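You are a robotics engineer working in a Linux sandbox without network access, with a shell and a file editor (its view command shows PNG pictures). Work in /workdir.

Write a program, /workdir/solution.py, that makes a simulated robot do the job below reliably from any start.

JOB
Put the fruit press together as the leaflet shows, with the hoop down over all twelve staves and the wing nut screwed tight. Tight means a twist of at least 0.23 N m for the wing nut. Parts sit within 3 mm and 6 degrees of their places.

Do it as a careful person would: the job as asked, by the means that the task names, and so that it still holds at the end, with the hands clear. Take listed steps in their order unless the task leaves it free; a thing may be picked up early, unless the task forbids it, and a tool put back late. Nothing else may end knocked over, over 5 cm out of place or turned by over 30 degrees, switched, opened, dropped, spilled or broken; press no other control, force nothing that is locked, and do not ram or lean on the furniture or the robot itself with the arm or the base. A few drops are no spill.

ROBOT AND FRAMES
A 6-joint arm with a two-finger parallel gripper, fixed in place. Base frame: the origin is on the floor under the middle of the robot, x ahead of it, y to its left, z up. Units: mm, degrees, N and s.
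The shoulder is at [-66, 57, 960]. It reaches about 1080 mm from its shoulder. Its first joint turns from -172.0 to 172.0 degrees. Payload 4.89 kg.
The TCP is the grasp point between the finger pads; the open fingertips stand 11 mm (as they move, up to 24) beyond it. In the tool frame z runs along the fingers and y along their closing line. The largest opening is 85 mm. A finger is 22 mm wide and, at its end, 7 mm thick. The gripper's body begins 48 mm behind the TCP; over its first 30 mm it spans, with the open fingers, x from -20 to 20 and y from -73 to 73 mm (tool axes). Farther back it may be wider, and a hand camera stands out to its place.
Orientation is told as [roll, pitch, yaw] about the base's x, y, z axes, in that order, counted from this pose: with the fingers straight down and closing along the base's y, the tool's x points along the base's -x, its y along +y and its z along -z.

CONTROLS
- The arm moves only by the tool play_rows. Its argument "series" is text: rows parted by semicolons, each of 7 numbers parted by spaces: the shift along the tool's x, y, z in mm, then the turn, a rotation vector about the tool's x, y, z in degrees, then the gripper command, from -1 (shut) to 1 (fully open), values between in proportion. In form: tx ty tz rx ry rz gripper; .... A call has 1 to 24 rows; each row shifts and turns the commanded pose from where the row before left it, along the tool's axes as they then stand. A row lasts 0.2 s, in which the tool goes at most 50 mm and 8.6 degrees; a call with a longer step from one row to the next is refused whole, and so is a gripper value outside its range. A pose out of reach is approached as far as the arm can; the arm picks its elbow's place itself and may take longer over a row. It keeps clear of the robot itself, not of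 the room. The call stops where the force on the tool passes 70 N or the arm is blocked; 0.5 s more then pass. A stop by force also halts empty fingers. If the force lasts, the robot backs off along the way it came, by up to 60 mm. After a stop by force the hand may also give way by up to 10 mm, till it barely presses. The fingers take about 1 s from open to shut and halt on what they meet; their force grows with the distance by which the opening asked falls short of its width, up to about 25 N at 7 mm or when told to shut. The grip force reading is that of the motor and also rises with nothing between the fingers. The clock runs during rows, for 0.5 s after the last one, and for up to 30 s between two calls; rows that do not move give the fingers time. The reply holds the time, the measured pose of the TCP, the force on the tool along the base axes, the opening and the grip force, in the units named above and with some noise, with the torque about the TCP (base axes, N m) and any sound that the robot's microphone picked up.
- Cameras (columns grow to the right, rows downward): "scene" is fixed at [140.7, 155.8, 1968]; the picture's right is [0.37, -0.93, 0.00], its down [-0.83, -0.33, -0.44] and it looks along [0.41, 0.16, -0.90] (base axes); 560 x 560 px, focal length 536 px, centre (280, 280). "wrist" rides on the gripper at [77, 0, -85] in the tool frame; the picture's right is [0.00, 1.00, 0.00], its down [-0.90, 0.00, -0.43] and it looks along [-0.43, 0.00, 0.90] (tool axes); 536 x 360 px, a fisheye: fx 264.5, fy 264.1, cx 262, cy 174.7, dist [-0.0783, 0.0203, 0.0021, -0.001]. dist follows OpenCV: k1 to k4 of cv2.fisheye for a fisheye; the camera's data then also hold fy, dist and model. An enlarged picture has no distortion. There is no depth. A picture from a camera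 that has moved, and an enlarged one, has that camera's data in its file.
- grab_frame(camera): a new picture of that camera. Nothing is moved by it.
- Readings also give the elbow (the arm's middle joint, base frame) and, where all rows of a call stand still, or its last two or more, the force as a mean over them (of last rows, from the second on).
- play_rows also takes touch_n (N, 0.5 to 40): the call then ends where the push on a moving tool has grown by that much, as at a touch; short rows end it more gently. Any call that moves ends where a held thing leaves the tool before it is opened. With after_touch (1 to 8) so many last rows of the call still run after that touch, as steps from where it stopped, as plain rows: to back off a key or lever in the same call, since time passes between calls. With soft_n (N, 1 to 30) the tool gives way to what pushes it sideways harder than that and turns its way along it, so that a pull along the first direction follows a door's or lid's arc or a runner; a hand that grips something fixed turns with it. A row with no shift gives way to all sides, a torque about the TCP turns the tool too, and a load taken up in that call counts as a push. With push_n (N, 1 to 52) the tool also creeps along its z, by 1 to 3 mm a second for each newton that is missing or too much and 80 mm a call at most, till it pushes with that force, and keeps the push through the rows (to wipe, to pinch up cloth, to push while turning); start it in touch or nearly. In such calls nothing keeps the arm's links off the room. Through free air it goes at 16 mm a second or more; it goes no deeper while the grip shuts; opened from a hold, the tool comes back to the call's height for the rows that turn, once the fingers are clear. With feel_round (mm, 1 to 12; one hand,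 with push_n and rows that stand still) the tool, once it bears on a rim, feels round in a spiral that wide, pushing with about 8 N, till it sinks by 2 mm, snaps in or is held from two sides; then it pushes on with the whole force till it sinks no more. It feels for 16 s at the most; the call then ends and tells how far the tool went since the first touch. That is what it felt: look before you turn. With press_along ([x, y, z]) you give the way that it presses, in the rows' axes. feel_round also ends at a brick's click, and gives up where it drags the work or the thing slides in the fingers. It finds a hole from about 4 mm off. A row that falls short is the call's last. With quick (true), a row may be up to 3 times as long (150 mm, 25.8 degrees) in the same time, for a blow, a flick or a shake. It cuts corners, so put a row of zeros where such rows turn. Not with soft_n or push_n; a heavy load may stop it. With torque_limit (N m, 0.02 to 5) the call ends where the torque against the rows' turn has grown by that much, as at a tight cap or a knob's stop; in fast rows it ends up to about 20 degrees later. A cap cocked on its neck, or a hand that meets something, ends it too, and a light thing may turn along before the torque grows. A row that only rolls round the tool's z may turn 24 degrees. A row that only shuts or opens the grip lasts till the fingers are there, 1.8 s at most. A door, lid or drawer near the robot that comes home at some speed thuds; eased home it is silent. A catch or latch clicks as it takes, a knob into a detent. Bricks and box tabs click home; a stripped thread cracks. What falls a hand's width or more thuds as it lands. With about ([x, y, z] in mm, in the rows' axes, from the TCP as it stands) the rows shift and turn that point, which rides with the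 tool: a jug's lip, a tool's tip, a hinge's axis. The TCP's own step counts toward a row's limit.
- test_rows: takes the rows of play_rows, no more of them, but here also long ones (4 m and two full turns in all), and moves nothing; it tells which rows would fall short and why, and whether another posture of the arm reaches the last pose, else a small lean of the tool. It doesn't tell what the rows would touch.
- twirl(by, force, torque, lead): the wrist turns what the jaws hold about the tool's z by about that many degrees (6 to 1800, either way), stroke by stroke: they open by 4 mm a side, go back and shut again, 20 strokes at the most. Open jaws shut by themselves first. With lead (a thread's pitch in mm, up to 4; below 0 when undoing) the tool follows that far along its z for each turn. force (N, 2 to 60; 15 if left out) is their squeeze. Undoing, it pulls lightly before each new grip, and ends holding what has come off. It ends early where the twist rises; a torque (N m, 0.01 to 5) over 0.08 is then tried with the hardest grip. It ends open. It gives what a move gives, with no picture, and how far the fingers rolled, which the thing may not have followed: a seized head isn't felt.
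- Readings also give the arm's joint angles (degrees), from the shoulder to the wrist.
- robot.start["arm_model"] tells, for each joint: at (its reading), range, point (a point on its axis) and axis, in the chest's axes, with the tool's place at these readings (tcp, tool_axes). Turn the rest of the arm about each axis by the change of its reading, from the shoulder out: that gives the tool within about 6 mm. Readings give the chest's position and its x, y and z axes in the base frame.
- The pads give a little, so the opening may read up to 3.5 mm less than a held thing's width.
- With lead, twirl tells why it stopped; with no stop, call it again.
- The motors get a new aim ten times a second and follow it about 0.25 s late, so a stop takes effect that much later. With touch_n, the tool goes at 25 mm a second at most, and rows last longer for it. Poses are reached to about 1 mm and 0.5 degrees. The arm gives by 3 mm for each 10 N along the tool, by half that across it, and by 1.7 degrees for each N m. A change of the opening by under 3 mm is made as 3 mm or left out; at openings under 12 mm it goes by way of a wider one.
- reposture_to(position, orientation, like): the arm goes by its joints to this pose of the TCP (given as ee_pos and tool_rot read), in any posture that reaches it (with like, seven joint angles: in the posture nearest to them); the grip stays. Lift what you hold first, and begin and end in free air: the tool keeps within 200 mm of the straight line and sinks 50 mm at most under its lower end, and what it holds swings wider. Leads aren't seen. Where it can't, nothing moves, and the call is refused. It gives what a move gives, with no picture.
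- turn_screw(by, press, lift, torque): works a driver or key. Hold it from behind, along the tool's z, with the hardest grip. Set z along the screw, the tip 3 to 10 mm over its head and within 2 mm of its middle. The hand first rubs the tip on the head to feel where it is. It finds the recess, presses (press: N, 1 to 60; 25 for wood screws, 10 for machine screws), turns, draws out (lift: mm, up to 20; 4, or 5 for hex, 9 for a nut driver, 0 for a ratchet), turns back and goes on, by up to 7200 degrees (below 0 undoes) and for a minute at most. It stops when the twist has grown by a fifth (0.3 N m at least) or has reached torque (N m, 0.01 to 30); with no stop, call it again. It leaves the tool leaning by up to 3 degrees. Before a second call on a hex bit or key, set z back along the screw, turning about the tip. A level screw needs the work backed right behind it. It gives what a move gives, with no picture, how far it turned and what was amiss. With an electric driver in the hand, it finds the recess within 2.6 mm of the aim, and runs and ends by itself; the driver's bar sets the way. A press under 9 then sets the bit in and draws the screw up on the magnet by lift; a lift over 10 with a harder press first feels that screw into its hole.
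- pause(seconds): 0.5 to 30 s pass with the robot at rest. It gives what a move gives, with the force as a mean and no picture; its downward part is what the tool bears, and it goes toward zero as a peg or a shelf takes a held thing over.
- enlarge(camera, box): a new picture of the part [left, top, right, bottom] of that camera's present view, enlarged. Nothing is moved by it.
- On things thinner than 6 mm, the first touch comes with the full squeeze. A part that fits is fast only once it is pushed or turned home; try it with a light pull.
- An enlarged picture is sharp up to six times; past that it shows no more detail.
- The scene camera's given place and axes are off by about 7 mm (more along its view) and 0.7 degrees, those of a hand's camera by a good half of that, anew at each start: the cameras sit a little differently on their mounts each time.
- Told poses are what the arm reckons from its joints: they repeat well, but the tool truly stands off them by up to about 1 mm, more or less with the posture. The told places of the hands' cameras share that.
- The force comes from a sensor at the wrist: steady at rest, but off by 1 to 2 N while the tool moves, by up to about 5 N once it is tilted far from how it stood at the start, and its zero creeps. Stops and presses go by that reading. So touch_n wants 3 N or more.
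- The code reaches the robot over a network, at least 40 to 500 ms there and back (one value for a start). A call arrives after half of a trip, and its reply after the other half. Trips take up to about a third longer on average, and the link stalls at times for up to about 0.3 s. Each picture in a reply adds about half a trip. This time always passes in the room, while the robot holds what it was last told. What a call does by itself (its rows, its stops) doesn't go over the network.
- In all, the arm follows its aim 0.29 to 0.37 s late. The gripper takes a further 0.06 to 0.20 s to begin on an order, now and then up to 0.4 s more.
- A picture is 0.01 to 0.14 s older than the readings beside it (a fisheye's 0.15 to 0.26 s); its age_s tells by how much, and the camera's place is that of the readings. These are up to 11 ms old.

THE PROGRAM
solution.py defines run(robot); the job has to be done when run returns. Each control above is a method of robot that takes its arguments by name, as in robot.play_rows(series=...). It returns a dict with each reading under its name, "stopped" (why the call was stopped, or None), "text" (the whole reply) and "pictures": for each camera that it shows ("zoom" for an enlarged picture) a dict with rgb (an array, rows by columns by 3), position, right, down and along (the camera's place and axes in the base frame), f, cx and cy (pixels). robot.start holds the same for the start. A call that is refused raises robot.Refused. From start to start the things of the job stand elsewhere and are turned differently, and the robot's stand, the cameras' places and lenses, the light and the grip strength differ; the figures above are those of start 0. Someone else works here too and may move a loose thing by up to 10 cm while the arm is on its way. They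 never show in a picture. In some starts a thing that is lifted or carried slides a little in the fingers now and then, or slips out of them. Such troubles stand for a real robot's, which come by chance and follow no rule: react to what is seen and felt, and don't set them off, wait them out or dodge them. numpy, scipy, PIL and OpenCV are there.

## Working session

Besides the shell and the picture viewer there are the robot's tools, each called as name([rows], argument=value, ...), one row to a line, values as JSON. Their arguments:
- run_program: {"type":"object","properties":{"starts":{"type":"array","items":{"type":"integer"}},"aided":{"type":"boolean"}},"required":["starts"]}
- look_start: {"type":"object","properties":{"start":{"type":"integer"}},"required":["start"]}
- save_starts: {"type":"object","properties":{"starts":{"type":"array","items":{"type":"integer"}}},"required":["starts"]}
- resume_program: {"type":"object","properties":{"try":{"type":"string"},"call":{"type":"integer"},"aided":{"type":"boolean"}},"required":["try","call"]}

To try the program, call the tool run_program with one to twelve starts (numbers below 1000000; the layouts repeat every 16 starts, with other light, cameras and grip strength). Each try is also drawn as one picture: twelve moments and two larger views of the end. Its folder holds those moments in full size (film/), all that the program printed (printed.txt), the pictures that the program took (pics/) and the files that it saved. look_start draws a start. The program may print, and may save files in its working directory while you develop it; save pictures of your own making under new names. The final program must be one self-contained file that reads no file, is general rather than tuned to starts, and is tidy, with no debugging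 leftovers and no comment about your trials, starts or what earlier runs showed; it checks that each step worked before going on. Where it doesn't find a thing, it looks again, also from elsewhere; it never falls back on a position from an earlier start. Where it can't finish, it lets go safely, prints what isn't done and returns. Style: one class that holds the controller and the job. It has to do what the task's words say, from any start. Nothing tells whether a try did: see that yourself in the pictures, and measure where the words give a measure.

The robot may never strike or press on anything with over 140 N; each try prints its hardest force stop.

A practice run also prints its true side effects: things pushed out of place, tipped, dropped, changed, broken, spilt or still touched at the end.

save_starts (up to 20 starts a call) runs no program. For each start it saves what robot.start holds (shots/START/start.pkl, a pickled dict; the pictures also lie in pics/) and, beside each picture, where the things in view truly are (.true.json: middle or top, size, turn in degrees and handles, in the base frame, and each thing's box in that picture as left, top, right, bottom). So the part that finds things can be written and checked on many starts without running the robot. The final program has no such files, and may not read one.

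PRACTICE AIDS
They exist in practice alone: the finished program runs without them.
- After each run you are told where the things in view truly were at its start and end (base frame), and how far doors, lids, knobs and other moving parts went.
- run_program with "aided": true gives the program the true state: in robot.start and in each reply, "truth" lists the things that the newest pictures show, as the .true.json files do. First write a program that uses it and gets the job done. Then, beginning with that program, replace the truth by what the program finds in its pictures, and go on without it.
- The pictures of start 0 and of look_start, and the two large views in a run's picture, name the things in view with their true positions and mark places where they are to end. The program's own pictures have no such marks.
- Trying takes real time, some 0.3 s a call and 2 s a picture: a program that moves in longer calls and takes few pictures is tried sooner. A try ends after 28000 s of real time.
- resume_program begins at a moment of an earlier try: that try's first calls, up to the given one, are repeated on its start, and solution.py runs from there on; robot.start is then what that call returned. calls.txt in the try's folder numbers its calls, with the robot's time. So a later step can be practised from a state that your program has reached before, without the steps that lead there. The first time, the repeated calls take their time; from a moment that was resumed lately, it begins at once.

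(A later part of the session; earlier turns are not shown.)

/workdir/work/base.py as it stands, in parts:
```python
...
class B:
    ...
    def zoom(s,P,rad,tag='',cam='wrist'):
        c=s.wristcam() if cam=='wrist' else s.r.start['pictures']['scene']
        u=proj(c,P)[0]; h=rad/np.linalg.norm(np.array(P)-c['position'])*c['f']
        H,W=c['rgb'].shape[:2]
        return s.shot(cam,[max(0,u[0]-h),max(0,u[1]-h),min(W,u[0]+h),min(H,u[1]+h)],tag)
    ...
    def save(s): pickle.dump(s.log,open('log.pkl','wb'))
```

run_program(starts=[558,559,560,561,562,563,564,565,566,567])

```text
start 558: the program ran to its end; ended at 1585 s after 770 calls; force stops 0; side effects: none; picture: runs/055_start558/film.png
truly, at the start (base frame, mm): fruit press pan middle [498.0, 187.0, 1008.0], turned -97.0 degrees; beech stave middle [402.0, 551.0, 962.0], turned -89.0 degrees; beech stave middle [403.0, 494.0, 962.0], turned -89.0 degrees; beech stave middle [404.0, 437.0, 962.0], turned -89.0 degrees; beech stave middle [462.0, 552.0, 962.0], turned -89.0 degrees; beech stave middle [463.0, 495.0, 962.0], turned -89.0 degrees; beech stave middle [464.0, 438.0, 962.0], turned -89.0 degrees; beech stave middle [522.0, 554.0, 962.0], turned -89.0 degrees; beech stave middle [523.0, 497.0, 962.0], turned -89.0 degrees; beech stave middle [524.0, 440.0, 962.0], turned -89.0 degrees; beech stave middle [582.0, 555.0, 962.0], turned -89.0 degrees; beech stave middle [583.0, 498.0, 962.0], turned -89.0 degrees; beech stave middle [584.0, 441.0, 962.0], turned -89.0 degrees; strainer disc middle [398.0, -25.0, 919.0], turned -145.0 degrees; pressing ram middle [429.0, -204.0, 955.0], turned -174.0 degrees; basket hoop middle [574.0, -129.0, 924.0], turned -89.0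 degrees
truly, at the end (base frame, mm): fruit press pan middle [499.0, 186.0, 1008.0], turned -98.0 degrees; beech stave middle [547.0, 233.0, 994.0], turned 142.0 degrees; beech stave middle [558.0, 146.0, 994.0], turned -127.0 degrees; beech stave middle [501.0, 123.0, 994.0], turned 173.0 degrees; beech stave middle [485.0, 242.0, 994.0], turned -158.0 degrees; beech stave middle [570.0, 176.0, 994.0], turned -98.0 degrees; beech stave middle [533.0, 126.0, 994.0], turned -158.0 degrees; beech stave middle [448.0, 192.0, 994.0], turned 82.0 degrees; beech stave middle [517.0, 246.0, 994.0], turned 172.0 degrees; beech stave middle [567.0, 208.0, 994.0], turned 112.0 degrees; beech stave middle [472.0, 135.0, 994.0], turned 142.0 degrees; beech stave middle [452.0, 161.0, 994.0], turned 112.0 degrees; beech stave middle [460.0, 222.0, 994.0], turned -127.0 degrees; strainer disc middle [510.0, 184.0, 951.0], turned -173.0 degrees; pressing ram middle [509.0, 184.0, 990.0], turned -137.0 degrees; basket hoop middle [510.0, 185.0, 1048.0], turned -68.0 degrees
The press is assembled and its wing nut is tight.

start 559: the program ran to its end; ended at 1244 s after 725 calls; force stops 0; side effects: none; picture: runs/055_start559/film.png
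truly, at the start (base frame, mm): fruit press pan middle [464.0, 215.0, 1008.0], turned -90.0 degrees; beech stave middle [358.0, 557.0, 962.0], turned -89.0 degrees; beech stave middle [359.0, 500.0, 962.0], turned -89.0 degrees; beech stave middle [360.0, 443.0, 962.0], turned -89.0 degrees; beech stave middle [418.0, 558.0, 962.0], turned -89.0 degrees; beech stave middle [419.0, 501.0, 962.0], turned -89.0 degrees; beech stave middle [420.0, 444.0, 962.0], turned -89.0 degrees; beech stave middle [478.0, 559.0, 962.0], turned -89.0 degrees; beech stave middle [479.0, 502.0, 962.0], turned -89.0 degrees; beech stave middle [480.0, 445.0, 962.0], turned -89.0 degrees; beech stave middle [538.0, 560.0, 962.0], turned -89.0 degrees; beech stave middle [539.0, 503.0, 962.0], turned -89.0 degrees; beech stave middle [540.0, 446.0, 962.0], turned -89.0 degrees; strainer disc middle [368.0, -12.0, 919.0], turned -89.0 degrees; pressing ram middle [337.0, -178.0, 955.0], turned -112.0 degrees; basket hoop middle [525.0, -124.0, 924.0], turned -89.0 degrees
truly, at the end (base frame, mm): fruit press pan middle [464.0, 215.0, 1008.0], turned -90.0 degrees; beech stave middle [506.0, 268.0, 994.0], turned 150.0 degrees; beech stave middle [529.0, 184.0, 994.0], turned -120.0 degrees; beech stave middle [475.0, 153.0, 994.0], turned -180.0 degrees; beech stave middle [421.0, 245.0, 994.0], turned -120.0 degrees; beech stave middle [528.0, 246.0, 994.0], turned 120.0 degrees; beech stave middle [506.0, 161.0, 994.0], turned -150.0 degrees; beech stave middle [421.0, 184.0, 994.0], turned 120.0 degrees; beech stave middle [474.0, 277.0, 994.0], turned 180.0 degrees; beech stave middle [536.0, 215.0, 994.0], turned -90.0 degrees; beech stave middle [443.0, 161.0, 994.0], turned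 150.0 degrees; beech stave middle [412.0, 215.0, 994.0], turned -89.0 degrees; beech stave middle [443.0, 268.0, 994.0], turned -150.0 degrees; strainer disc middle [475.0, 214.0, 951.0], turned -7.0 degrees; pressing ram middle [475.0, 214.0, 990.0], turned -38.0 degrees; basket hoop middle [475.0, 215.0, 1048.0], turned -61.0 degrees
The press is assembled and its wing nut is tight.

start 560: the program ran to its end; ended at 1324 s after 748 calls; force stops 0; side effects: none; picture: runs/055_start560/film.png
truly, at the start (base frame, mm): fruit press pan middle [609.0, 256.0, 1008.0], turned -96.0 degrees; beech stave middle [515.0, 612.0, 962.0], turned -90.0 degrees; beech stave middle [515.0, 555.0, 962.0], turned -90.0 degrees; beech stave middle [515.0, 498.0, 962.0], turned -90.0 degrees; beech stave middle [575.0, 612.0, 962.0], turned -90.0 degrees; beech stave middle [575.0, 555.0, 962.0], turned -90.0 degrees; beech stave middle [575.0, 498.0, 962.0], turned -90.0 degrees; beech stave middle [635.0, 612.0, 962.0], turned -90.0 degrees; beech stave middle [635.0, 555.0, 962.0], turned -90.0 degrees; beech stave middle [635.0, 498.0, 962.0], turned -90.0 degrees; beech stave middle [695.0, 612.0, 962.0], turned -90.0 degrees; beech stave middle [695.0, 555.0, 962.0], turned -90.0 degrees; beech stave middle [695.0, 498.0, 962.0], turned -90.0 degrees; strainer disc middle [478.0, 55.0, 919.0], turned -85.0 degrees; pressing ram middle [517.0, -93.0, 955.0], turned -90.0 degrees; basket hoop middle [673.0, -71.0, 924.0], turned -90.0 degrees
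truly, at the end (base frame, mm): fruit press pan middle [608.0, 254.0, 1008.0], turned -96.0 degrees; beech stave middle [655.0, 304.0, 994.0], turned 144.0 degrees; beech stave middle [669.0, 217.0, 994.0], turned -125.0 degrees; beech stave middle [612.0, 191.0, 994.0], turned 174.0 degrees; beech stave middle [593.0, 309.0, 994.0], turned -156.0 degrees; beech stave middle [680.0, 247.0, 994.0], turned -95.0 degrees; beech stave middle [645.0, 197.0, 994.0], turned -156.0 degrees; beech stave middle [557.0, 259.0, 994.0], turned -94.0 degrees; beech stave middle [625.0, 315.0, 994.0], turned 175.0 degrees; beech stave middle [675.0, 279.0, 994.0], turned 115.0 degrees; beech stave middle [582.0, 203.0, 994.0], turned 144.0 degrees; beech stave middle [563.0, 228.0, 994.0], turned 114.0 degrees; beech stave middle [568.0, 289.0, 994.0], turned -125.0 degrees; strainer disc middle [619.0, 253.0, 951.0], turned -33.0 degrees; pressing ram middle [619.0, 253.0, 990.0], turned -62.0 degrees; basket hoop middle [619.0, 254.0, 1048.0], turned -66.0 degrees
The press is assembled and its wing nut is tight.

start 561: the program ran to its end; ended at 1287 s after 742 calls; force stops 0; side effects: none; picture: runs/055_start561/film.png
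truly, at the start (base frame, mm): fruit press pan middle [570.0, 238.0, 1008.0], turned -93.0 degrees; beech stave middle [515.0, 612.0, 962.0], turned -90.0 degrees; beech stave middle [515.0, 555.0, 962.0], turned -90.0 degrees; beech stave middle [515.0, 498.0, 962.0], turned -90.0 degrees; beech stave middle [575.0, 612.0, 962.0], turned -90.0 degrees; beech stave middle [575.0, 555.0, 962.0], turned -90.0 degrees; beech stave middle [575.0, 498.0, 962.0], turned -90.0 degrees; beech stave middle [635.0, 612.0, 962.0], turned -90.0 degrees; beech stave middle [635.0, 555.0, 962.0], turned -90.0 degrees; beech stave middle [635.0, 498.0, 962.0], turned -90.0 degrees; beech stave middle [695.0, 612.0, 962.0], turned -90.0 degrees; beech stave middle [695.0, 555.0, 962.0], turned -90.0 degrees; beech stave middle [695.0, 498.0, 962.0], turned -90.0 degrees; strainer disc middle [517.0, 43.0, 919.0], turned -90.0 degrees; pressing ram middle [526.0, -102.0, 955.0], turned 77.0 degrees; basket hoop middle [673.0, -71.0, 924.0], turned -90.0 degrees
truly, at the end (base frame, mm): fruit press pan middle [570.0, 237.0, 1008.0], turned -93.0 degrees; beech stave middle [615.0, 288.0, 994.0], turned 147.0 degrees; beech stave middle [633.0, 202.0, 994.0], turned -123.0 degrees; beech stave middle [577.0, 175.0, 994.0], turned 177.0 degrees; beech stave middle [554.0, 291.0, 994.0], turned -153.0 degrees; beech stave middle [643.0, 233.0, 994.0], turned -93.0 degrees; beech stave middle [609.0, 181.0, 994.0], turned -153.0 degrees; beech stave middle [519.0, 240.0, 994.0], turned -93.0 degrees; beech stave middle [585.0, 298.0, 994.0], turned 176.0 degrees; beech stave middle [547.0, 185.0, 994.0], turned 146.0 degrees; beech stave middle [525.0, 209.0, 994.0], turned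 117.0 degrees; beech stave middle [529.0, 270.0, 994.0], turned -123.0 degrees; strainer disc middle [581.0, 237.0, 951.0], turned -55.0 degrees; pressing ram middle [581.0, 237.0, 990.0], turned 107.0 degrees; basket hoop middle [581.0, 236.0, 1048.0], turned -64.0 degrees; round pressing block middle [581.0, 236.0, 1062.0], turned -80.0 degrees
The press is assembled and its wing nut is tight.

start 562: the program ran to its end; ended at 1360 s after 701 calls; force stops 0; side effects: none; picture: runs/055_start562/film.png
truly, at the start (base frame, mm): fruit press pan middle [505.0, 350.0, 1008.0], turned -90.0 degrees; beech stave middle [415.0, 712.0, 962.0], turned -90.0 degrees; beech stave middle [415.0, 655.0, 962.0], turned -90.0 degrees; beech stave middle [415.0, 598.0, 962.0], turned -90.0 degrees; beech stave middle [475.0, 712.0, 962.0], turned -90.0 degrees; beech stave middle [475.0, 655.0, 962.0], turned -90.0 degrees; beech stave middle [475.0, 598.0, 962.0], turned -90.0 degrees; beech stave middle [535.0, 712.0, 962.0], turned -90.0 degrees; beech stave middle [535.0, 655.0, 962.0], turned -90.0 degrees; beech stave middle [535.0, 598.0, 962.0], turned -90.0 degrees; beech stave middle [595.0, 712.0, 962.0], turned -90.0 degrees; beech stave middle [595.0, 655.0, 962.0], turned -90.0 degrees; beech stave middle [595.0, 598.0, 962.0], turned -90.0 degrees; strainer disc middle [390.0, 145.0, 919.0], turned 28.0 degrees; pressing ram middle [375.0, -8.0, 955.0], turned 76.0 degrees; basket hoop middle [573.0, 29.0, 924.0], turned -90.0 degrees
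truly, at the end (base frame, mm): fruit press pan middle [506.0, 349.0, 1008.0], turned -90.0 degrees; beech stave middle [547.0, 403.0, 994.0], turned 151.0 degrees; beech stave middle [570.0, 318.0, 994.0], turned -119.0 degrees; beech stave middle [516.0, 287.0, 994.0], turned 180.0 degrees; beech stave middle [462.0, 380.0, 994.0], turned -120.0 degrees; beech stave middle [547.0, 296.0, 994.0], turned -149.0 degrees; beech stave middle [463.0, 318.0, 994.0], turned 121.0 degrees; beech stave middle [485.0, 403.0, 994.0], turned -150.0 degrees; beech stave middle [578.0, 349.0, 994.0], turned -90.0 degrees; beech stave middle [485.0, 295.0, 994.0], turned 150.0 degrees; beech stave middle [454.0, 349.0, 994.0], turned -89.0 degrees; beech stave middle [516.0, 411.0, 994.0], turned 179.0 degrees; strainer disc middle [517.0, 350.0, 951.0], turned 98.0 degrees; pressing ram middle [517.0, 350.0, 990.0], turned 103.0 degrees; basket hoop middle [516.0, 349.0, 1048.0], turned -76.0 degrees; round pressing block middle [516.0, 350.0, 1062.0], turned -165.0 degrees
The press is assembled and its wing nut is tight.

start 563: the program ran to its end; ended at 1215 s after 709 calls; force stops 0; side effects: none; picture: runs/055_start563/film.png
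truly, at the start (base frame, mm): fruit press pan middle [455.0, 350.0, 1008.0], turned -90.0 degrees; beech stave middle [365.0, 712.0, 962.0], turned -90.0 degrees; beech stave middle [365.0, 655.0, 962.0], turned -90.0 degrees; beech stave middle [365.0, 598.0, 962.0], turned -90.0 degrees; beech stave middle [425.0, 712.0, 962.0], turned -90.0 degrees; beech stave middle [425.0, 655.0, 962.0], turned -90.0 degrees; beech stave middle [425.0, 598.0, 962.0], turned -90.0 degrees; beech stave middle [485.0, 712.0, 962.0], turned -90.0 degrees; beech stave middle [485.0, 655.0, 962.0], turned -90.0 degrees; beech stave middle [485.0, 598.0, 962.0], turned -90.0 degrees; beech stave middle [545.0, 712.0, 962.0], turned -90.0 degrees; beech stave middle [545.0, 655.0, 962.0], turned -90.0 degrees; beech stave middle [545.0, 598.0, 962.0], turned -90.0 degrees; strainer disc middle [343.0, 162.0, 919.0], turned -157.0 degrees; pressing ram middle [338.0, -25.0, 955.0], turned -19.0 degrees; basket hoop middle [523.0, 29.0, 924.0], turned -90.0 degrees
truly, at the end (base frame, mm): fruit press pan middle [456.0, 350.0, 1008.0], turned -90.0 degrees; beech stave middle [466.0, 412.0, 994.0], turned -179.0 degrees; beech stave middle [520.0, 319.0, 994.0], turned -120.0 degrees; beech stave middle [466.0, 288.0, 994.0], turned -179.0 degrees; beech stave middle [413.0, 381.0, 994.0], turned -119.0 degrees; beech stave middle [520.0, 381.0, 994.0], turned 121.0 degrees; beech stave middle [498.0, 297.0, 994.0], turned -151.0 degrees; beech stave middle [413.0, 319.0, 994.0], turned 120.0 degrees; beech stave middle [435.0, 403.0, 994.0], turned -150.0 degrees; beech stave middle [528.0, 350.0, 994.0], turned -90.0 degrees; beech stave middle [436.0, 296.0, 994.0], turned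 150.0 degrees; beech stave middle [404.0, 349.0, 994.0], turned -90.0 degrees; beech stave middle [497.0, 403.0, 994.0], turned 150.0 degrees; strainer disc middle [467.0, 350.0, 951.0], turned -82.0 degrees; pressing ram middle [467.0, 349.0, 990.0], turned -35.0 degrees; basket hoop middle [466.0, 350.0, 1048.0], turned -74.0 degrees
The press is assembled and its wing nut is tight.

start 564: the program ran to its end; ended at 1262 s after 775 calls; force stops 0; side effects: none; picture: runs/055_start564/film.png
truly, at the start (base frame, mm): fruit press pan middle [494.0, 303.0, 1008.0], turned -87.0 degrees; beech stave middle [415.0, 662.0, 962.0], turned -90.0 degrees; beech stave middle [415.0, 605.0, 962.0], turned -90.0 degrees; beech stave middle [415.0, 548.0, 962.0], turned -90.0 degrees; beech stave middle [475.0, 662.0, 962.0], turned -90.0 degrees; beech stave middle [475.0, 605.0, 962.0], turned -90.0 degrees; beech stave middle [475.0, 548.0, 962.0], turned -90.0 degrees; beech stave middle [535.0, 662.0, 962.0], turned -90.0 degrees; beech stave middle [535.0, 605.0, 962.0], turned -90.0 degrees; beech stave middle [535.0, 548.0, 962.0], turned -90.0 degrees; beech stave middle [595.0, 662.0, 962.0], turned -90.0 degrees; beech stave middle [595.0, 605.0, 962.0], turned -90.0 degrees; beech stave middle [595.0, 548.0, 962.0], turned -90.0 degrees; strainer disc middle [400.0, 111.0, 919.0], turned -161.0 degrees; pressing ram middle [384.0, -47.0, 955.0], turned -141.0 degrees; basket hoop middle [573.0, -21.0, 924.0], turned -90.0 degrees
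truly, at the end (base frame, mm): fruit press pan middle [494.0, 303.0, 1008.0], turned -87.0 degrees; beech stave middle [533.0, 358.0, 994.0], turned 153.0 degrees; beech stave middle [560.0, 275.0, 994.0], turned -117.0 degrees; beech stave middle [508.0, 241.0, 994.0], turned -178.0 degrees; beech stave middle [450.0, 332.0, 994.0], turned -118.0 degrees; beech stave middle [557.0, 337.0, 994.0], turned 122.0 degrees; beech stave middle [538.0, 251.0, 994.0], turned -148.0 degrees; beech stave middle [453.0, 270.0, 994.0], turned 123.0 degrees; beech stave middle [472.0, 356.0, 994.0], turned -147.0 degrees; beech stave middle [567.0, 306.0, 994.0], turned -87.0 degrees; beech stave middle [476.0, 248.0, 994.0], turned 153.0 degrees; beech stave middle [443.0, 301.0, 994.0], turned -87.0 degrees; beech stave middle [502.0, 365.0, 994.0], turned -177.0 degrees; strainer disc middle [506.0, 303.0, 951.0], turned -95.0 degrees; pressing ram middle [506.0, 303.0, 990.0], turned -127.0 degrees; basket hoop middle [506.0, 305.0, 1048.0], turned -57.0 degrees
The press is assembled and its wing nut is tight.

start 565: the program ran to its end; ended at 1527 s after 818 calls; force stops 0; side effects: none; picture: runs/055_start565/film.png
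truly, at the start (base frame, mm): fruit press pan middle [395.0, 246.0, 1008.0], turned -92.0 degrees; beech stave middle [311.0, 609.0, 962.0], turned -90.0 degrees; beech stave middle [312.0, 552.0, 962.0], turned -90.0 degrees; beech stave middle [312.0, 495.0, 962.0], turned -89.0 degrees; beech stave middle [371.0, 609.0, 962.0], turned -90.0 degrees; beech stave middle [372.0, 552.0, 962.0], turned -89.0 degrees; beech stave middle [372.0, 495.0, 962.0], turned -89.0 degrees; beech stave middle [431.0, 610.0, 962.0], turned -89.0 degrees; beech stave middle [432.0, 553.0, 962.0], turned -89.0 degrees; beech stave middle [432.0, 496.0, 962.0], turned -89.0 degrees; beech stave middle [491.0, 610.0, 962.0], turned -89.0 degrees; beech stave middle [492.0, 553.0, 962.0], turned -89.0 degrees; beech stave middle [492.0, 496.0, 962.0], turned -89.0 degrees; strainer disc middle [319.0, 40.0, 919.0], turned -89.0 degrees; pressing ram middle [296.0, -147.0, 955.0], turned 116.0 degrees; basket hoop middle [476.0, -73.0, 924.0], turned -89.0 degrees
truly, at the end (base frame, mm): fruit press pan middle [362.0, 213.0, 1008.0], turned -91.0 degrees; beech stave middle [404.0, 267.0, 994.0], turned 149.0 degrees; beech stave middle [426.0, 182.0, 994.0], turned -121.0 degrees; beech stave middle [372.0, 152.0, 994.0], turned 179.0 degrees; beech stave middle [343.0, 268.0, 994.0], turned -151.0 degrees; beech stave middle [434.0, 414.0, 933.0], turned 96.0 degrees; beech stave middle [403.0, 159.0, 994.0], turned -151.0 degrees; beech stave middle [311.0, 214.0, 994.0], turned -91.0 degrees; beech stave middle [374.0, 275.0, 994.0], turned -1.0 degrees; beech stave middle [435.0, 213.0, 994.0], turned -90.0 degrees; beech stave middle [319.0, 183.0, 994.0], turned -61.0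 degrees; beech stave middle [320.0, 245.0, 994.0], turned -121.0 degrees; beech stave middle [427.0, 244.0, 994.0], turned 119.0 degrees; strainer disc middle [374.0, 214.0, 951.0], turned 120.0 degrees; pressing ram middle [374.0, 213.0, 990.0], turned -121.0 degrees; basket hoop middle [476.0, -73.0, 924.0], turned -89.0 degrees
Stopped: no stave was found. Not done: stave 12, hoop, block 1, block 2, block 3, washer, wing nut, tightening the wing nut.

start 566: the program ran to its end; ended at 1374 s after 716 calls; force stops 0; side effects: none; picture: runs/055_start566/film.png
truly, at the start (base frame, mm): fruit press pan middle [572.0, 354.0, 1008.0], turned -176.0 degrees; beech stave middle [465.0, 712.0, 962.0], turned -90.0 degrees; beech stave middle [465.0, 655.0, 962.0], turned -90.0 degrees; beech stave middle [465.0, 598.0, 962.0], turned -90.0 degrees; beech stave middle [525.0, 712.0, 962.0], turned -90.0 degrees; beech stave middle [525.0, 655.0, 962.0], turned -90.0 degrees; beech stave middle [525.0, 598.0, 962.0], turned -90.0 degrees; beech stave middle [585.0, 712.0, 962.0], turned -90.0 degrees; beech stave middle [585.0, 655.0, 962.0], turned -90.0 degrees; beech stave middle [585.0, 598.0, 962.0], turned -90.0 degrees; beech stave middle [645.0, 712.0, 962.0], turned -90.0 degrees; beech stave middle [645.0, 655.0, 962.0], turned -90.0 degrees; beech stave middle [645.0, 598.0, 962.0], turned -90.0 degrees; strainer disc middle [434.0, 128.0, 919.0], turned -88.0 degrees; pressing ram middle [421.0, -26.0, 955.0], turned 11.0 degrees; basket hoop middle [623.0, 29.0, 924.0], turned -90.0 degrees
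truly, at the end (base frame, mm): fruit press pan middle [573.0, 353.0, 1008.0], turned -176.0 degrees; beech stave middle [629.0, 315.0, 994.0], turned -116.0 degrees; beech stave middle [547.0, 287.0, 994.0], turned 154.0 degrees; beech stave middle [512.0, 338.0, 994.0], turned -87.0 degrees; beech stave middle [601.0, 398.0, 994.0], turned 154.0 degrees; beech stave middle [609.0, 291.0, 994.0], turned -146.0 degrees; beech stave middle [523.0, 308.0, 994.0], turned 124.0 degrees; beech stave middle [539.0, 394.0, 994.0], turned -146.0 degrees; beech stave middle [625.0, 377.0, 994.0], turned 124.0 degrees; beech stave middle [578.0, 281.0, 994.0], turned -176.0 degrees; beech stave middle [518.0, 370.0, 994.0], turned -115.0 degrees; beech stave middle [569.0, 405.0, 994.0], turned -176.0 degrees; beech stave middle [636.0, 347.0, 994.0], turned -86.0 degrees; strainer disc middle [574.0, 343.0, 951.0], turned -40.0 degrees; pressing ram middle [574.0, 343.0, 990.0], turned 30.0 degrees; basket hoop middle [574.0, 343.0, 1048.0], turned -56.0 degrees
The press is assembled and its wing nut is tight.

start 567: the program ran to its end; ended at 1479 s after 752 calls; force stops 0; side effects: none; picture: runs/055_start567/film.png
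truly, at the start (base frame, mm): fruit press pan middle [417.0, 181.0, 1008.0], turned -86.0 degrees; beech stave middle [315.0, 562.0, 962.0], turned -90.0 degrees; beech stave middle [315.0, 505.0, 962.0], turned -90.0 degrees; beech stave middle [315.0, 448.0, 962.0], turned -90.0 degrees; beech stave middle [375.0, 562.0, 962.0], turned -90.0 degrees; beech stave middle [375.0, 505.0, 962.0], turned -90.0 degrees; beech stave middle [375.0, 448.0, 962.0], turned -90.0 degrees; beech stave middle [435.0, 562.0, 962.0], turned -90.0 degrees; beech stave middle [435.0, 505.0, 962.0], turned -90.0 degrees; beech stave middle [435.0, 448.0, 962.0], turned -90.0 degrees; beech stave middle [495.0, 562.0, 962.0], turned -90.0 degrees; beech stave middle [495.0, 505.0, 962.0], turned -90.0 degrees; beech stave middle [495.0, 448.0, 962.0], turned -90.0 degrees; strainer disc middle [315.0, -24.0, 919.0], turned -90.0 degrees; pressing ram middle [316.0, -166.0, 955.0], turned -19.0 degrees; basket hoop middle [473.0, -121.0, 924.0], turned -90.0 degrees
truly, at the end (base frame, mm): fruit press pan middle [370.0, 222.0, 1008.0], turned -85.0 degrees; beech stave middle [407.0, 279.0, 994.0], turned 155.0 degrees; beech stave middle [437.0, 196.0, 994.0], turned -115.0 degrees; beech stave middle [386.0, 161.0, 994.0], turned -174.0 degrees; beech stave middle [324.0, 249.0, 994.0], turned -115.0 degrees; beech stave middle [431.0, 258.0, 994.0], turned 125.0 degrees; beech stave middle [417.0, 172.0, 994.0], turned -145.0 degrees; beech stave middle [330.0, 187.0, 994.0], turned -55.0 degrees; beech stave middle [345.0, 274.0, 994.0], turned -145.0 degrees; beech stave middle [442.0, 228.0, 994.0], turned -85.0 degrees; beech stave middle [355.0, 166.0, 994.0], turned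 155.0 degrees; beech stave middle [319.0, 217.0, 994.0], turned -85.0 degrees; beech stave middle [375.0, 284.0, 994.0], turned -175.0 degrees; strainer disc middle [381.0, 223.0, 951.0], turned 110.0 degrees; pressing ram middle [381.0, 222.0, 990.0], turned 91.0 degrees; basket hoop middle [382.0, 223.0, 1048.0], turned -54.0 degrees
The press is assembled and its wing nut is tight.
```

```bash
cd /workdir; cmp solution.py work/final_055.py && echo same; cd work; python ends.py 055_; ls -la v.png; cat ends.py; for d in ../runs/055_*; do echo $d; cat $d/printed.txt | tail -3; done
```

```text
same
-rw-r--r-- 1 agent agent 1589602 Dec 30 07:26 v.png
"""ends.py RUNPREFIX : the last hand-camera picture of each try"""
import sys,glob
from PIL import Image, ImageDraw
ds=sorted(sum([glob.glob(f'/workdir/runs/{p}*') for p in sys.argv[1:]],[]))
S=320; cols=min(4,len(ds)); W=Image.new('RGB',(S*cols,S*((len(ds)+cols-1)//cols)))
for i,d in enumerate(ds):
    fs=sorted(glob.glob(d+'/pics/*.png')+glob.glob(d+'/pics/*.jpg'),key=lambda f:int(f.split('/')[-1].split('_')[0]))
    im=Image.open(fs[-1]).convert('RGB').resize((S,S)); ImageDraw.Draw(im).text((4,4),d.split('/')[-1],fill='blue')
    W.paste(im,(S*(i%cols),S*(i//cols)))
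W.save('/workdir/work/v.png')
../runs/055_start558
The press is assembled and its wing nut is tight.
../runs/055_start559
The press is assembled and its wing nut is tight.
../runs/055_start560
The press is assembled and its wing nut is tight.
../runs/055_start561
The press is assembled and its wing nut is tight.
../runs/055_start562
The press is assembled and its wing nut is tight.
../runs/055_start563
The press is assembled and its wing nut is tight.
../runs/055_start564
The press is assembled and its wing nut is tight.
../runs/055_start565
Stopped: no stave was found. Not done: stave 12, hoop, block 1, block 2, block 3, washer, wing nut, tightening the wing nut.
../runs/055_start566
The press is assembled and its wing nut is tight.
../runs/055_start567
The press is assembled and its wing nut is tight.
```

View /workdir/work/v.png

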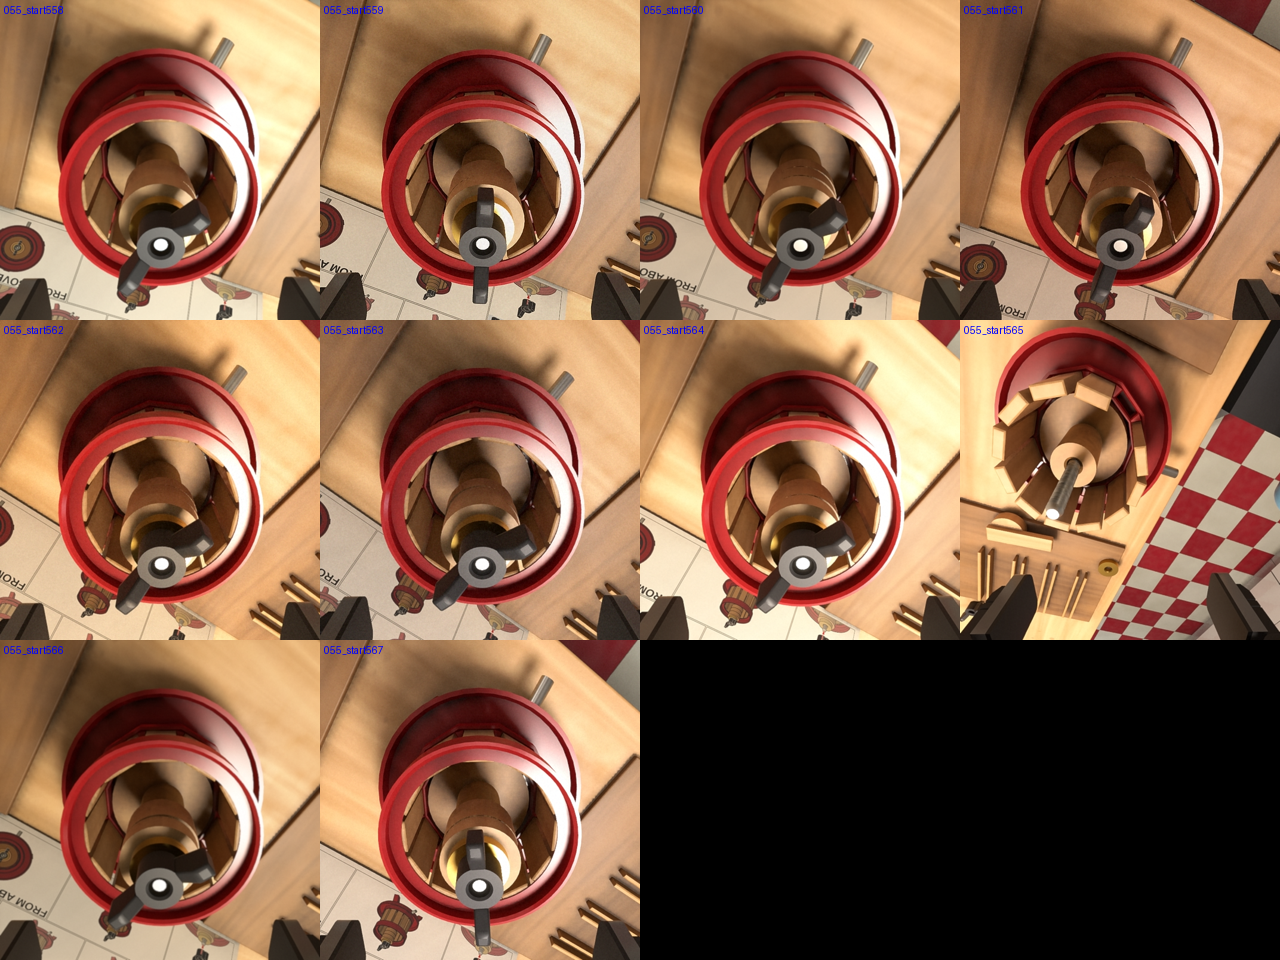

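```bash
cd /workdir; ls runs/055_start562 runs/055_start562/film; ls runs/055_start562/pics | wc -l; head -5 runs/055_start562/calls.txt | cut -c1-250; for d in runs/055_*; do echo $d $(ls $d/pics/*.png $d/pics/*.jpg 2>/dev/null | wc -l) $(grep -ci "thud\|left the\|leaves" $d/calls.txt); done; cat work/sheet.py; tail -12 runs/055_start562/calls.txt | cut -c1-220
```

```text
runs/055_start562:
calls.txt
film
film.png
pics
printed.txt
solution.py

runs/055_start562/film:
00_0s.png
01_42s.png
02_107s.png
03_161s.png
04_236s.png
05_337s.png
06_427s.png
07_606s.png
08_836s.png
09_1032s.png
10_1208s.png
11_1360s.png
236
1 0.2 s test_rows
2 0.5 s test_rows
3 4.6 s play_rows
4 4.9 s enlarge
5 9.0 s test_rows
runs/055_start558 126 0
runs/055_start559 122 0
runs/055_start560 127 0
runs/055_start561 127 0
runs/055_start562 118 0
runs/055_start563 120 0
runs/055_start564 133 0
runs/055_start565 172 0
runs/055_start566 121 0
runs/055_start567 126 0
"""sheet.py RUN first last : contact sheet of a try's pictures by call number"""
import sys,glob
from PIL import Image, ImageDraw
d=glob.glob(f'/workdir/runs/{sys.argv[1]}*')[0]; a,b=int(sys.argv[2]),int(sys.argv[3]); S=int(sys.argv[4]) if len(sys.argv)>4 else 200
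fs=sorted((int(f.split('/')[-1].split('_')[0]),f) for f in glob.glob(d+'/pics/*zoom.png'))
fs=[(n,f) for n,f in fs if a<=n<=b]; cols=1600//S
W=Image.new('RGB',(S*cols,S*((len(fs)+cols-1)//cols)))
for i,(n,f) in enumerate(fs):
    im=Image.open(f).convert('RGB'); im.thumbnail((S,S)); dr=ImageDraw.Draw(im); dr.rectangle((0,0,30,12),fill='white'); dr.text((2,0),str(n),fill='blue')
    W.paste(im,(S*(i%cols),S*(i//cols)))
W.save('/workdir/work/v.png'); print(len(fs))
690 1340.1 s play_rows
691 1341.3 s play_rows
692 1342.6 s play_rows
693 1345.3 s play_rows
694 1347.2 s play_rows
695 1347.5 s test_rows
696 1347.8 s test_rows
697 1351.2 s play_rows
698 1353.3 s play_rows
699 1353.6 s enlarge
700 1355.5 s test_rows
701 1360.0 s play_rows
```

View /workdir/runs/055_start562/film.png

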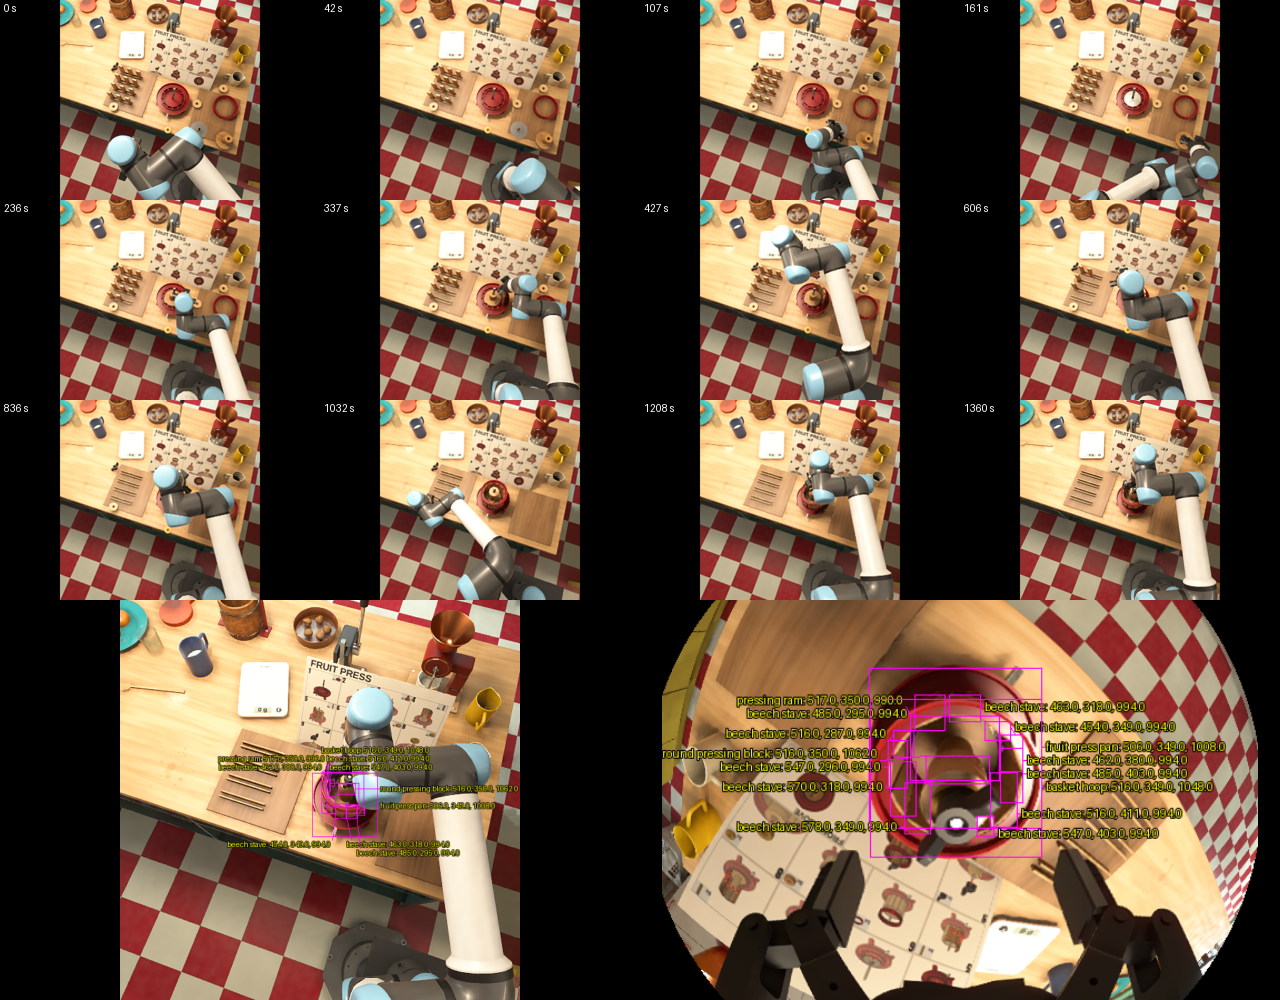

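```bash
cd /workdir/work; python sheet.py 055_start562 430 701 200; cp v.png v562.png; python sheet.py 055_start565 0 900 128; cp v.png v565.png; python sheet.py 055_start567 0 900 128; cp v.png v567.png; python sheet.py 055_start558 0 900 128; cp v.png v558.png
```

```text
41
170
124
124
```

View /workdir/work/v562.png

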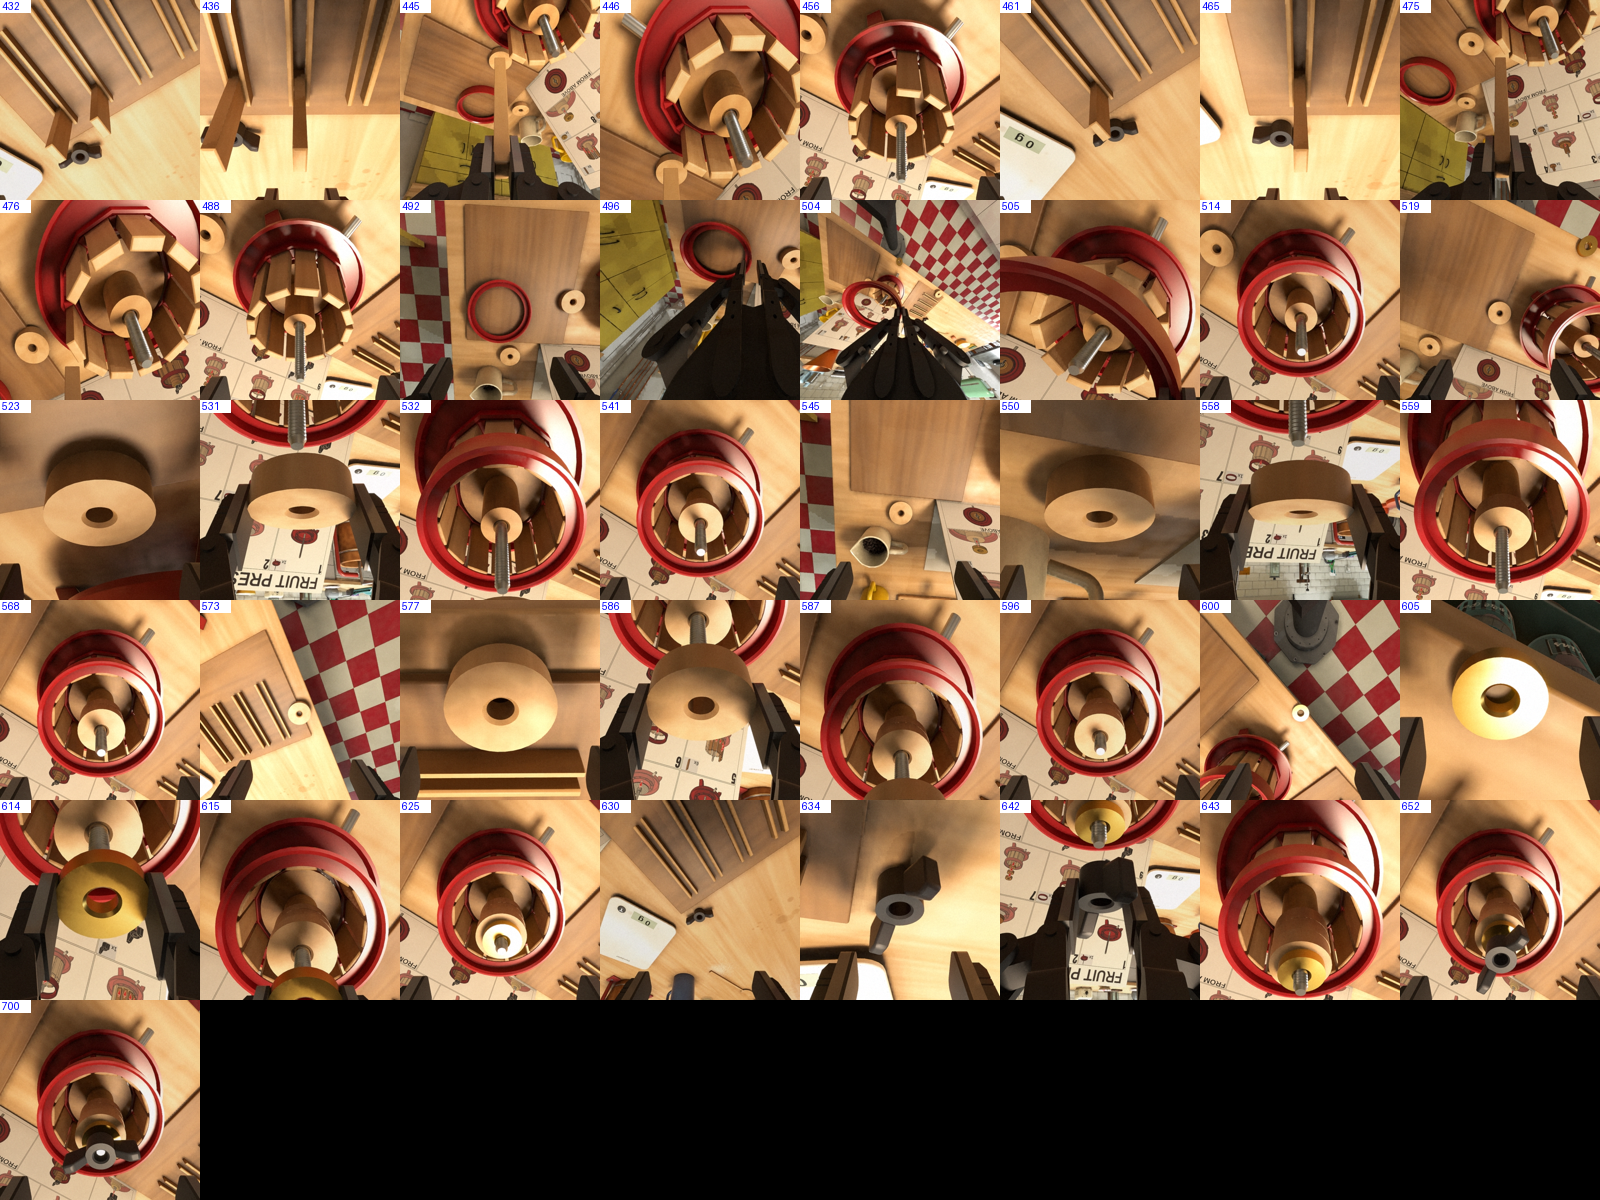

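View /workdir/work/v565.png

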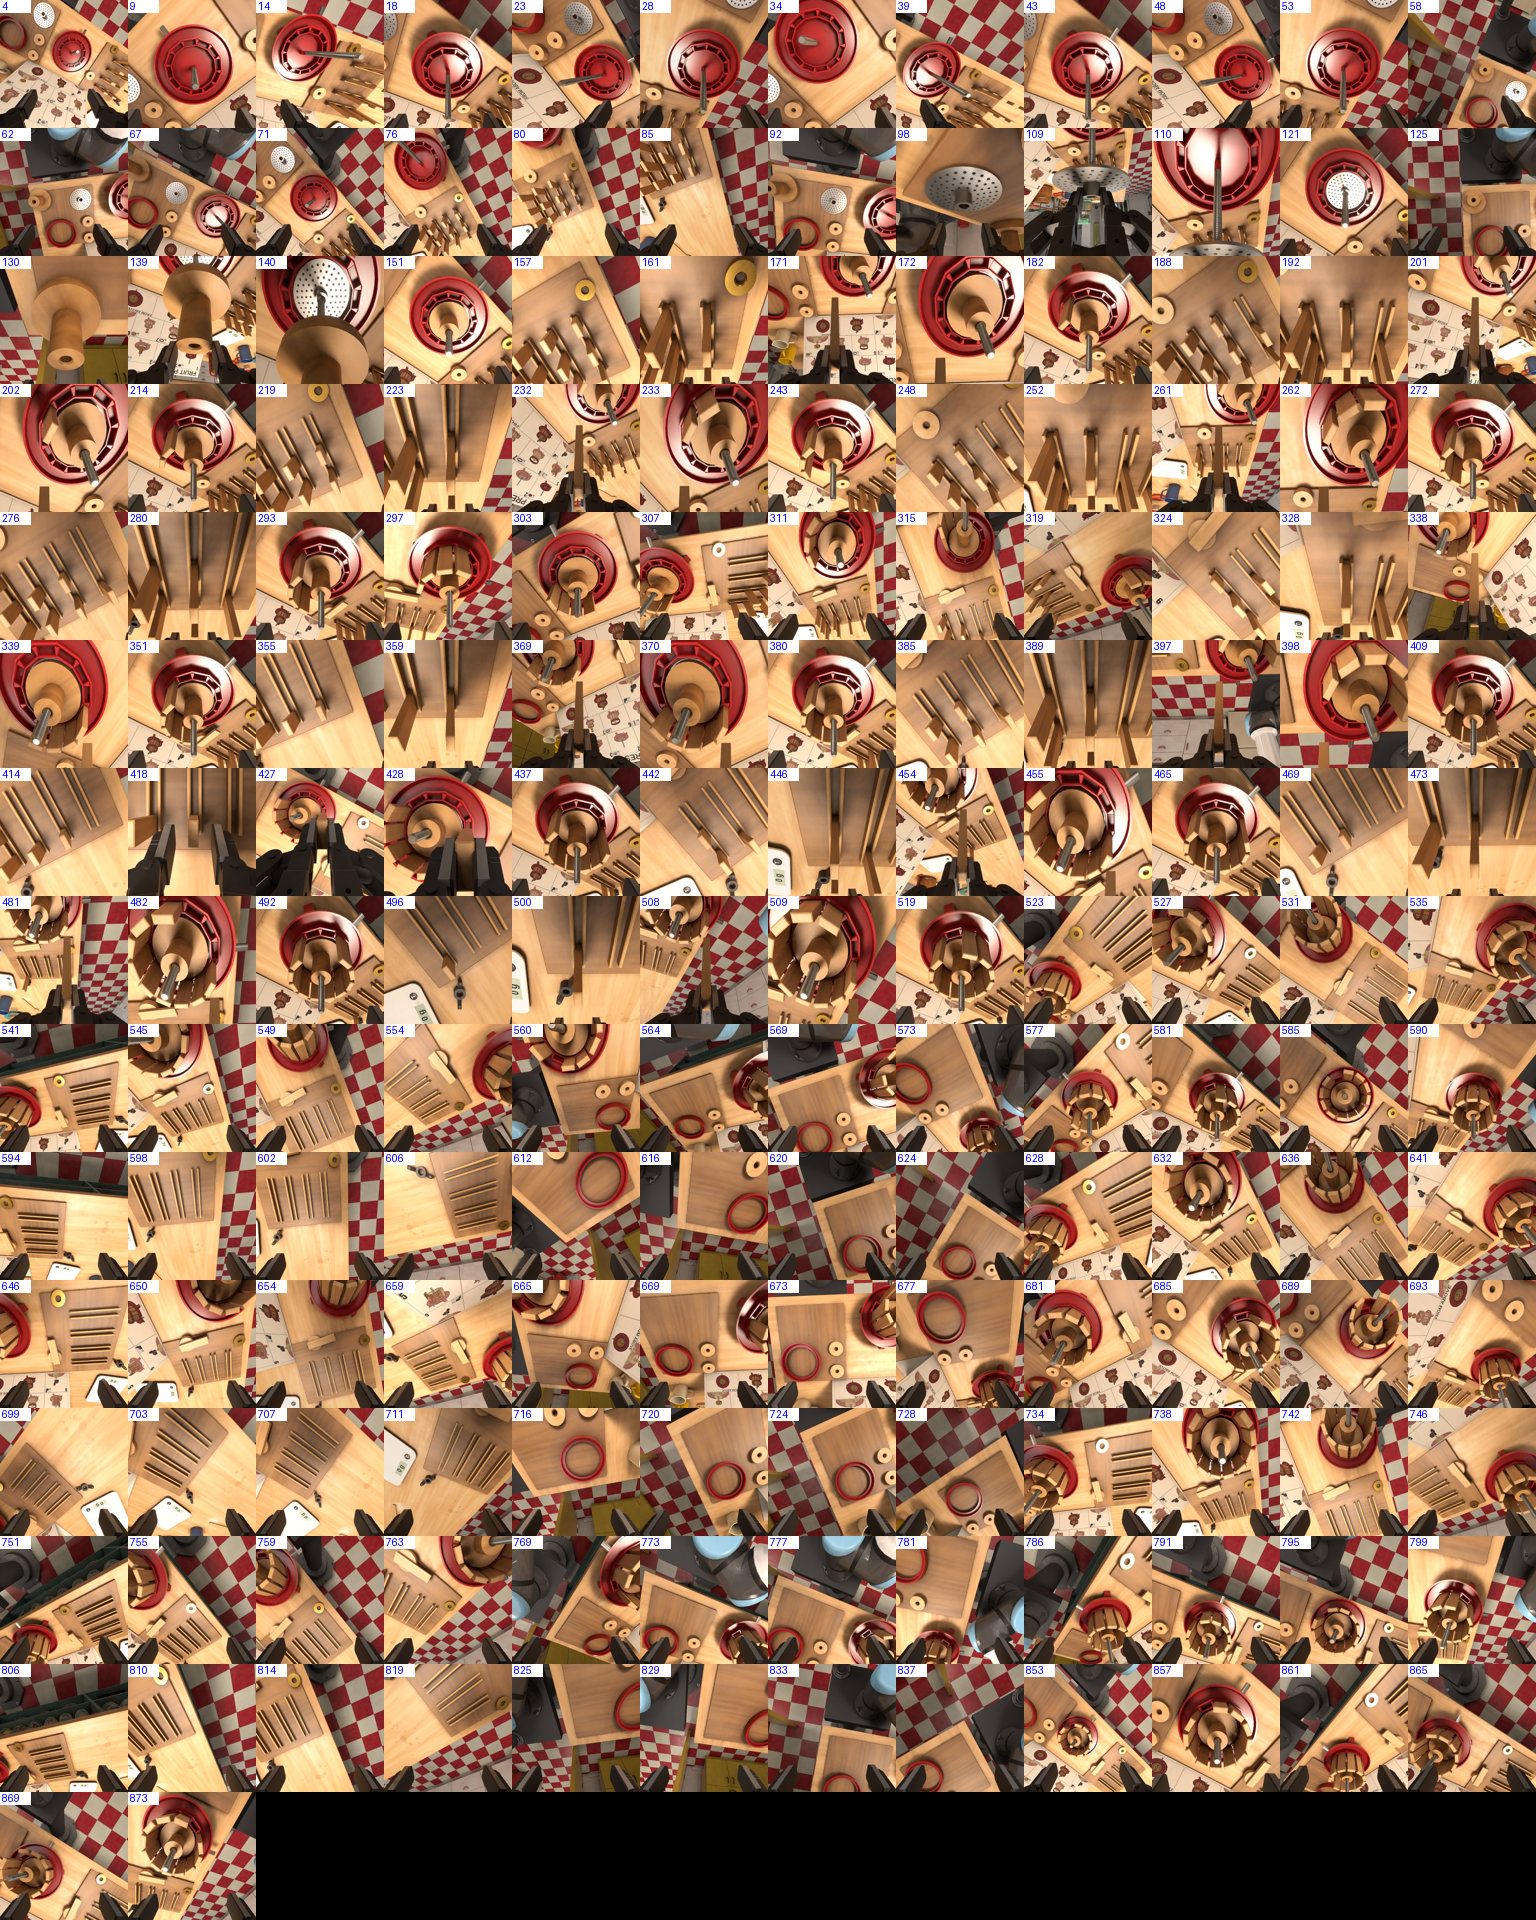

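```bash
cd /workdir/work; python - <<'E'
from PIL import Image
import glob
a=Image.open(glob.glob('../runs/055_start562/pics/488_*zoom.png')[0]).convert('RGB').resize((700,700))
b=Image.open(glob.glob('../runs/055_start565/pics/873_*zoom.png')[0]).convert('RGB').resize((700,700))
W=Image.new('RGB',(1400,700));W.paste(a,(0,0));W.paste(b,(700,0));W.save('v_pair.png')
E
```

```text
(no output)
```

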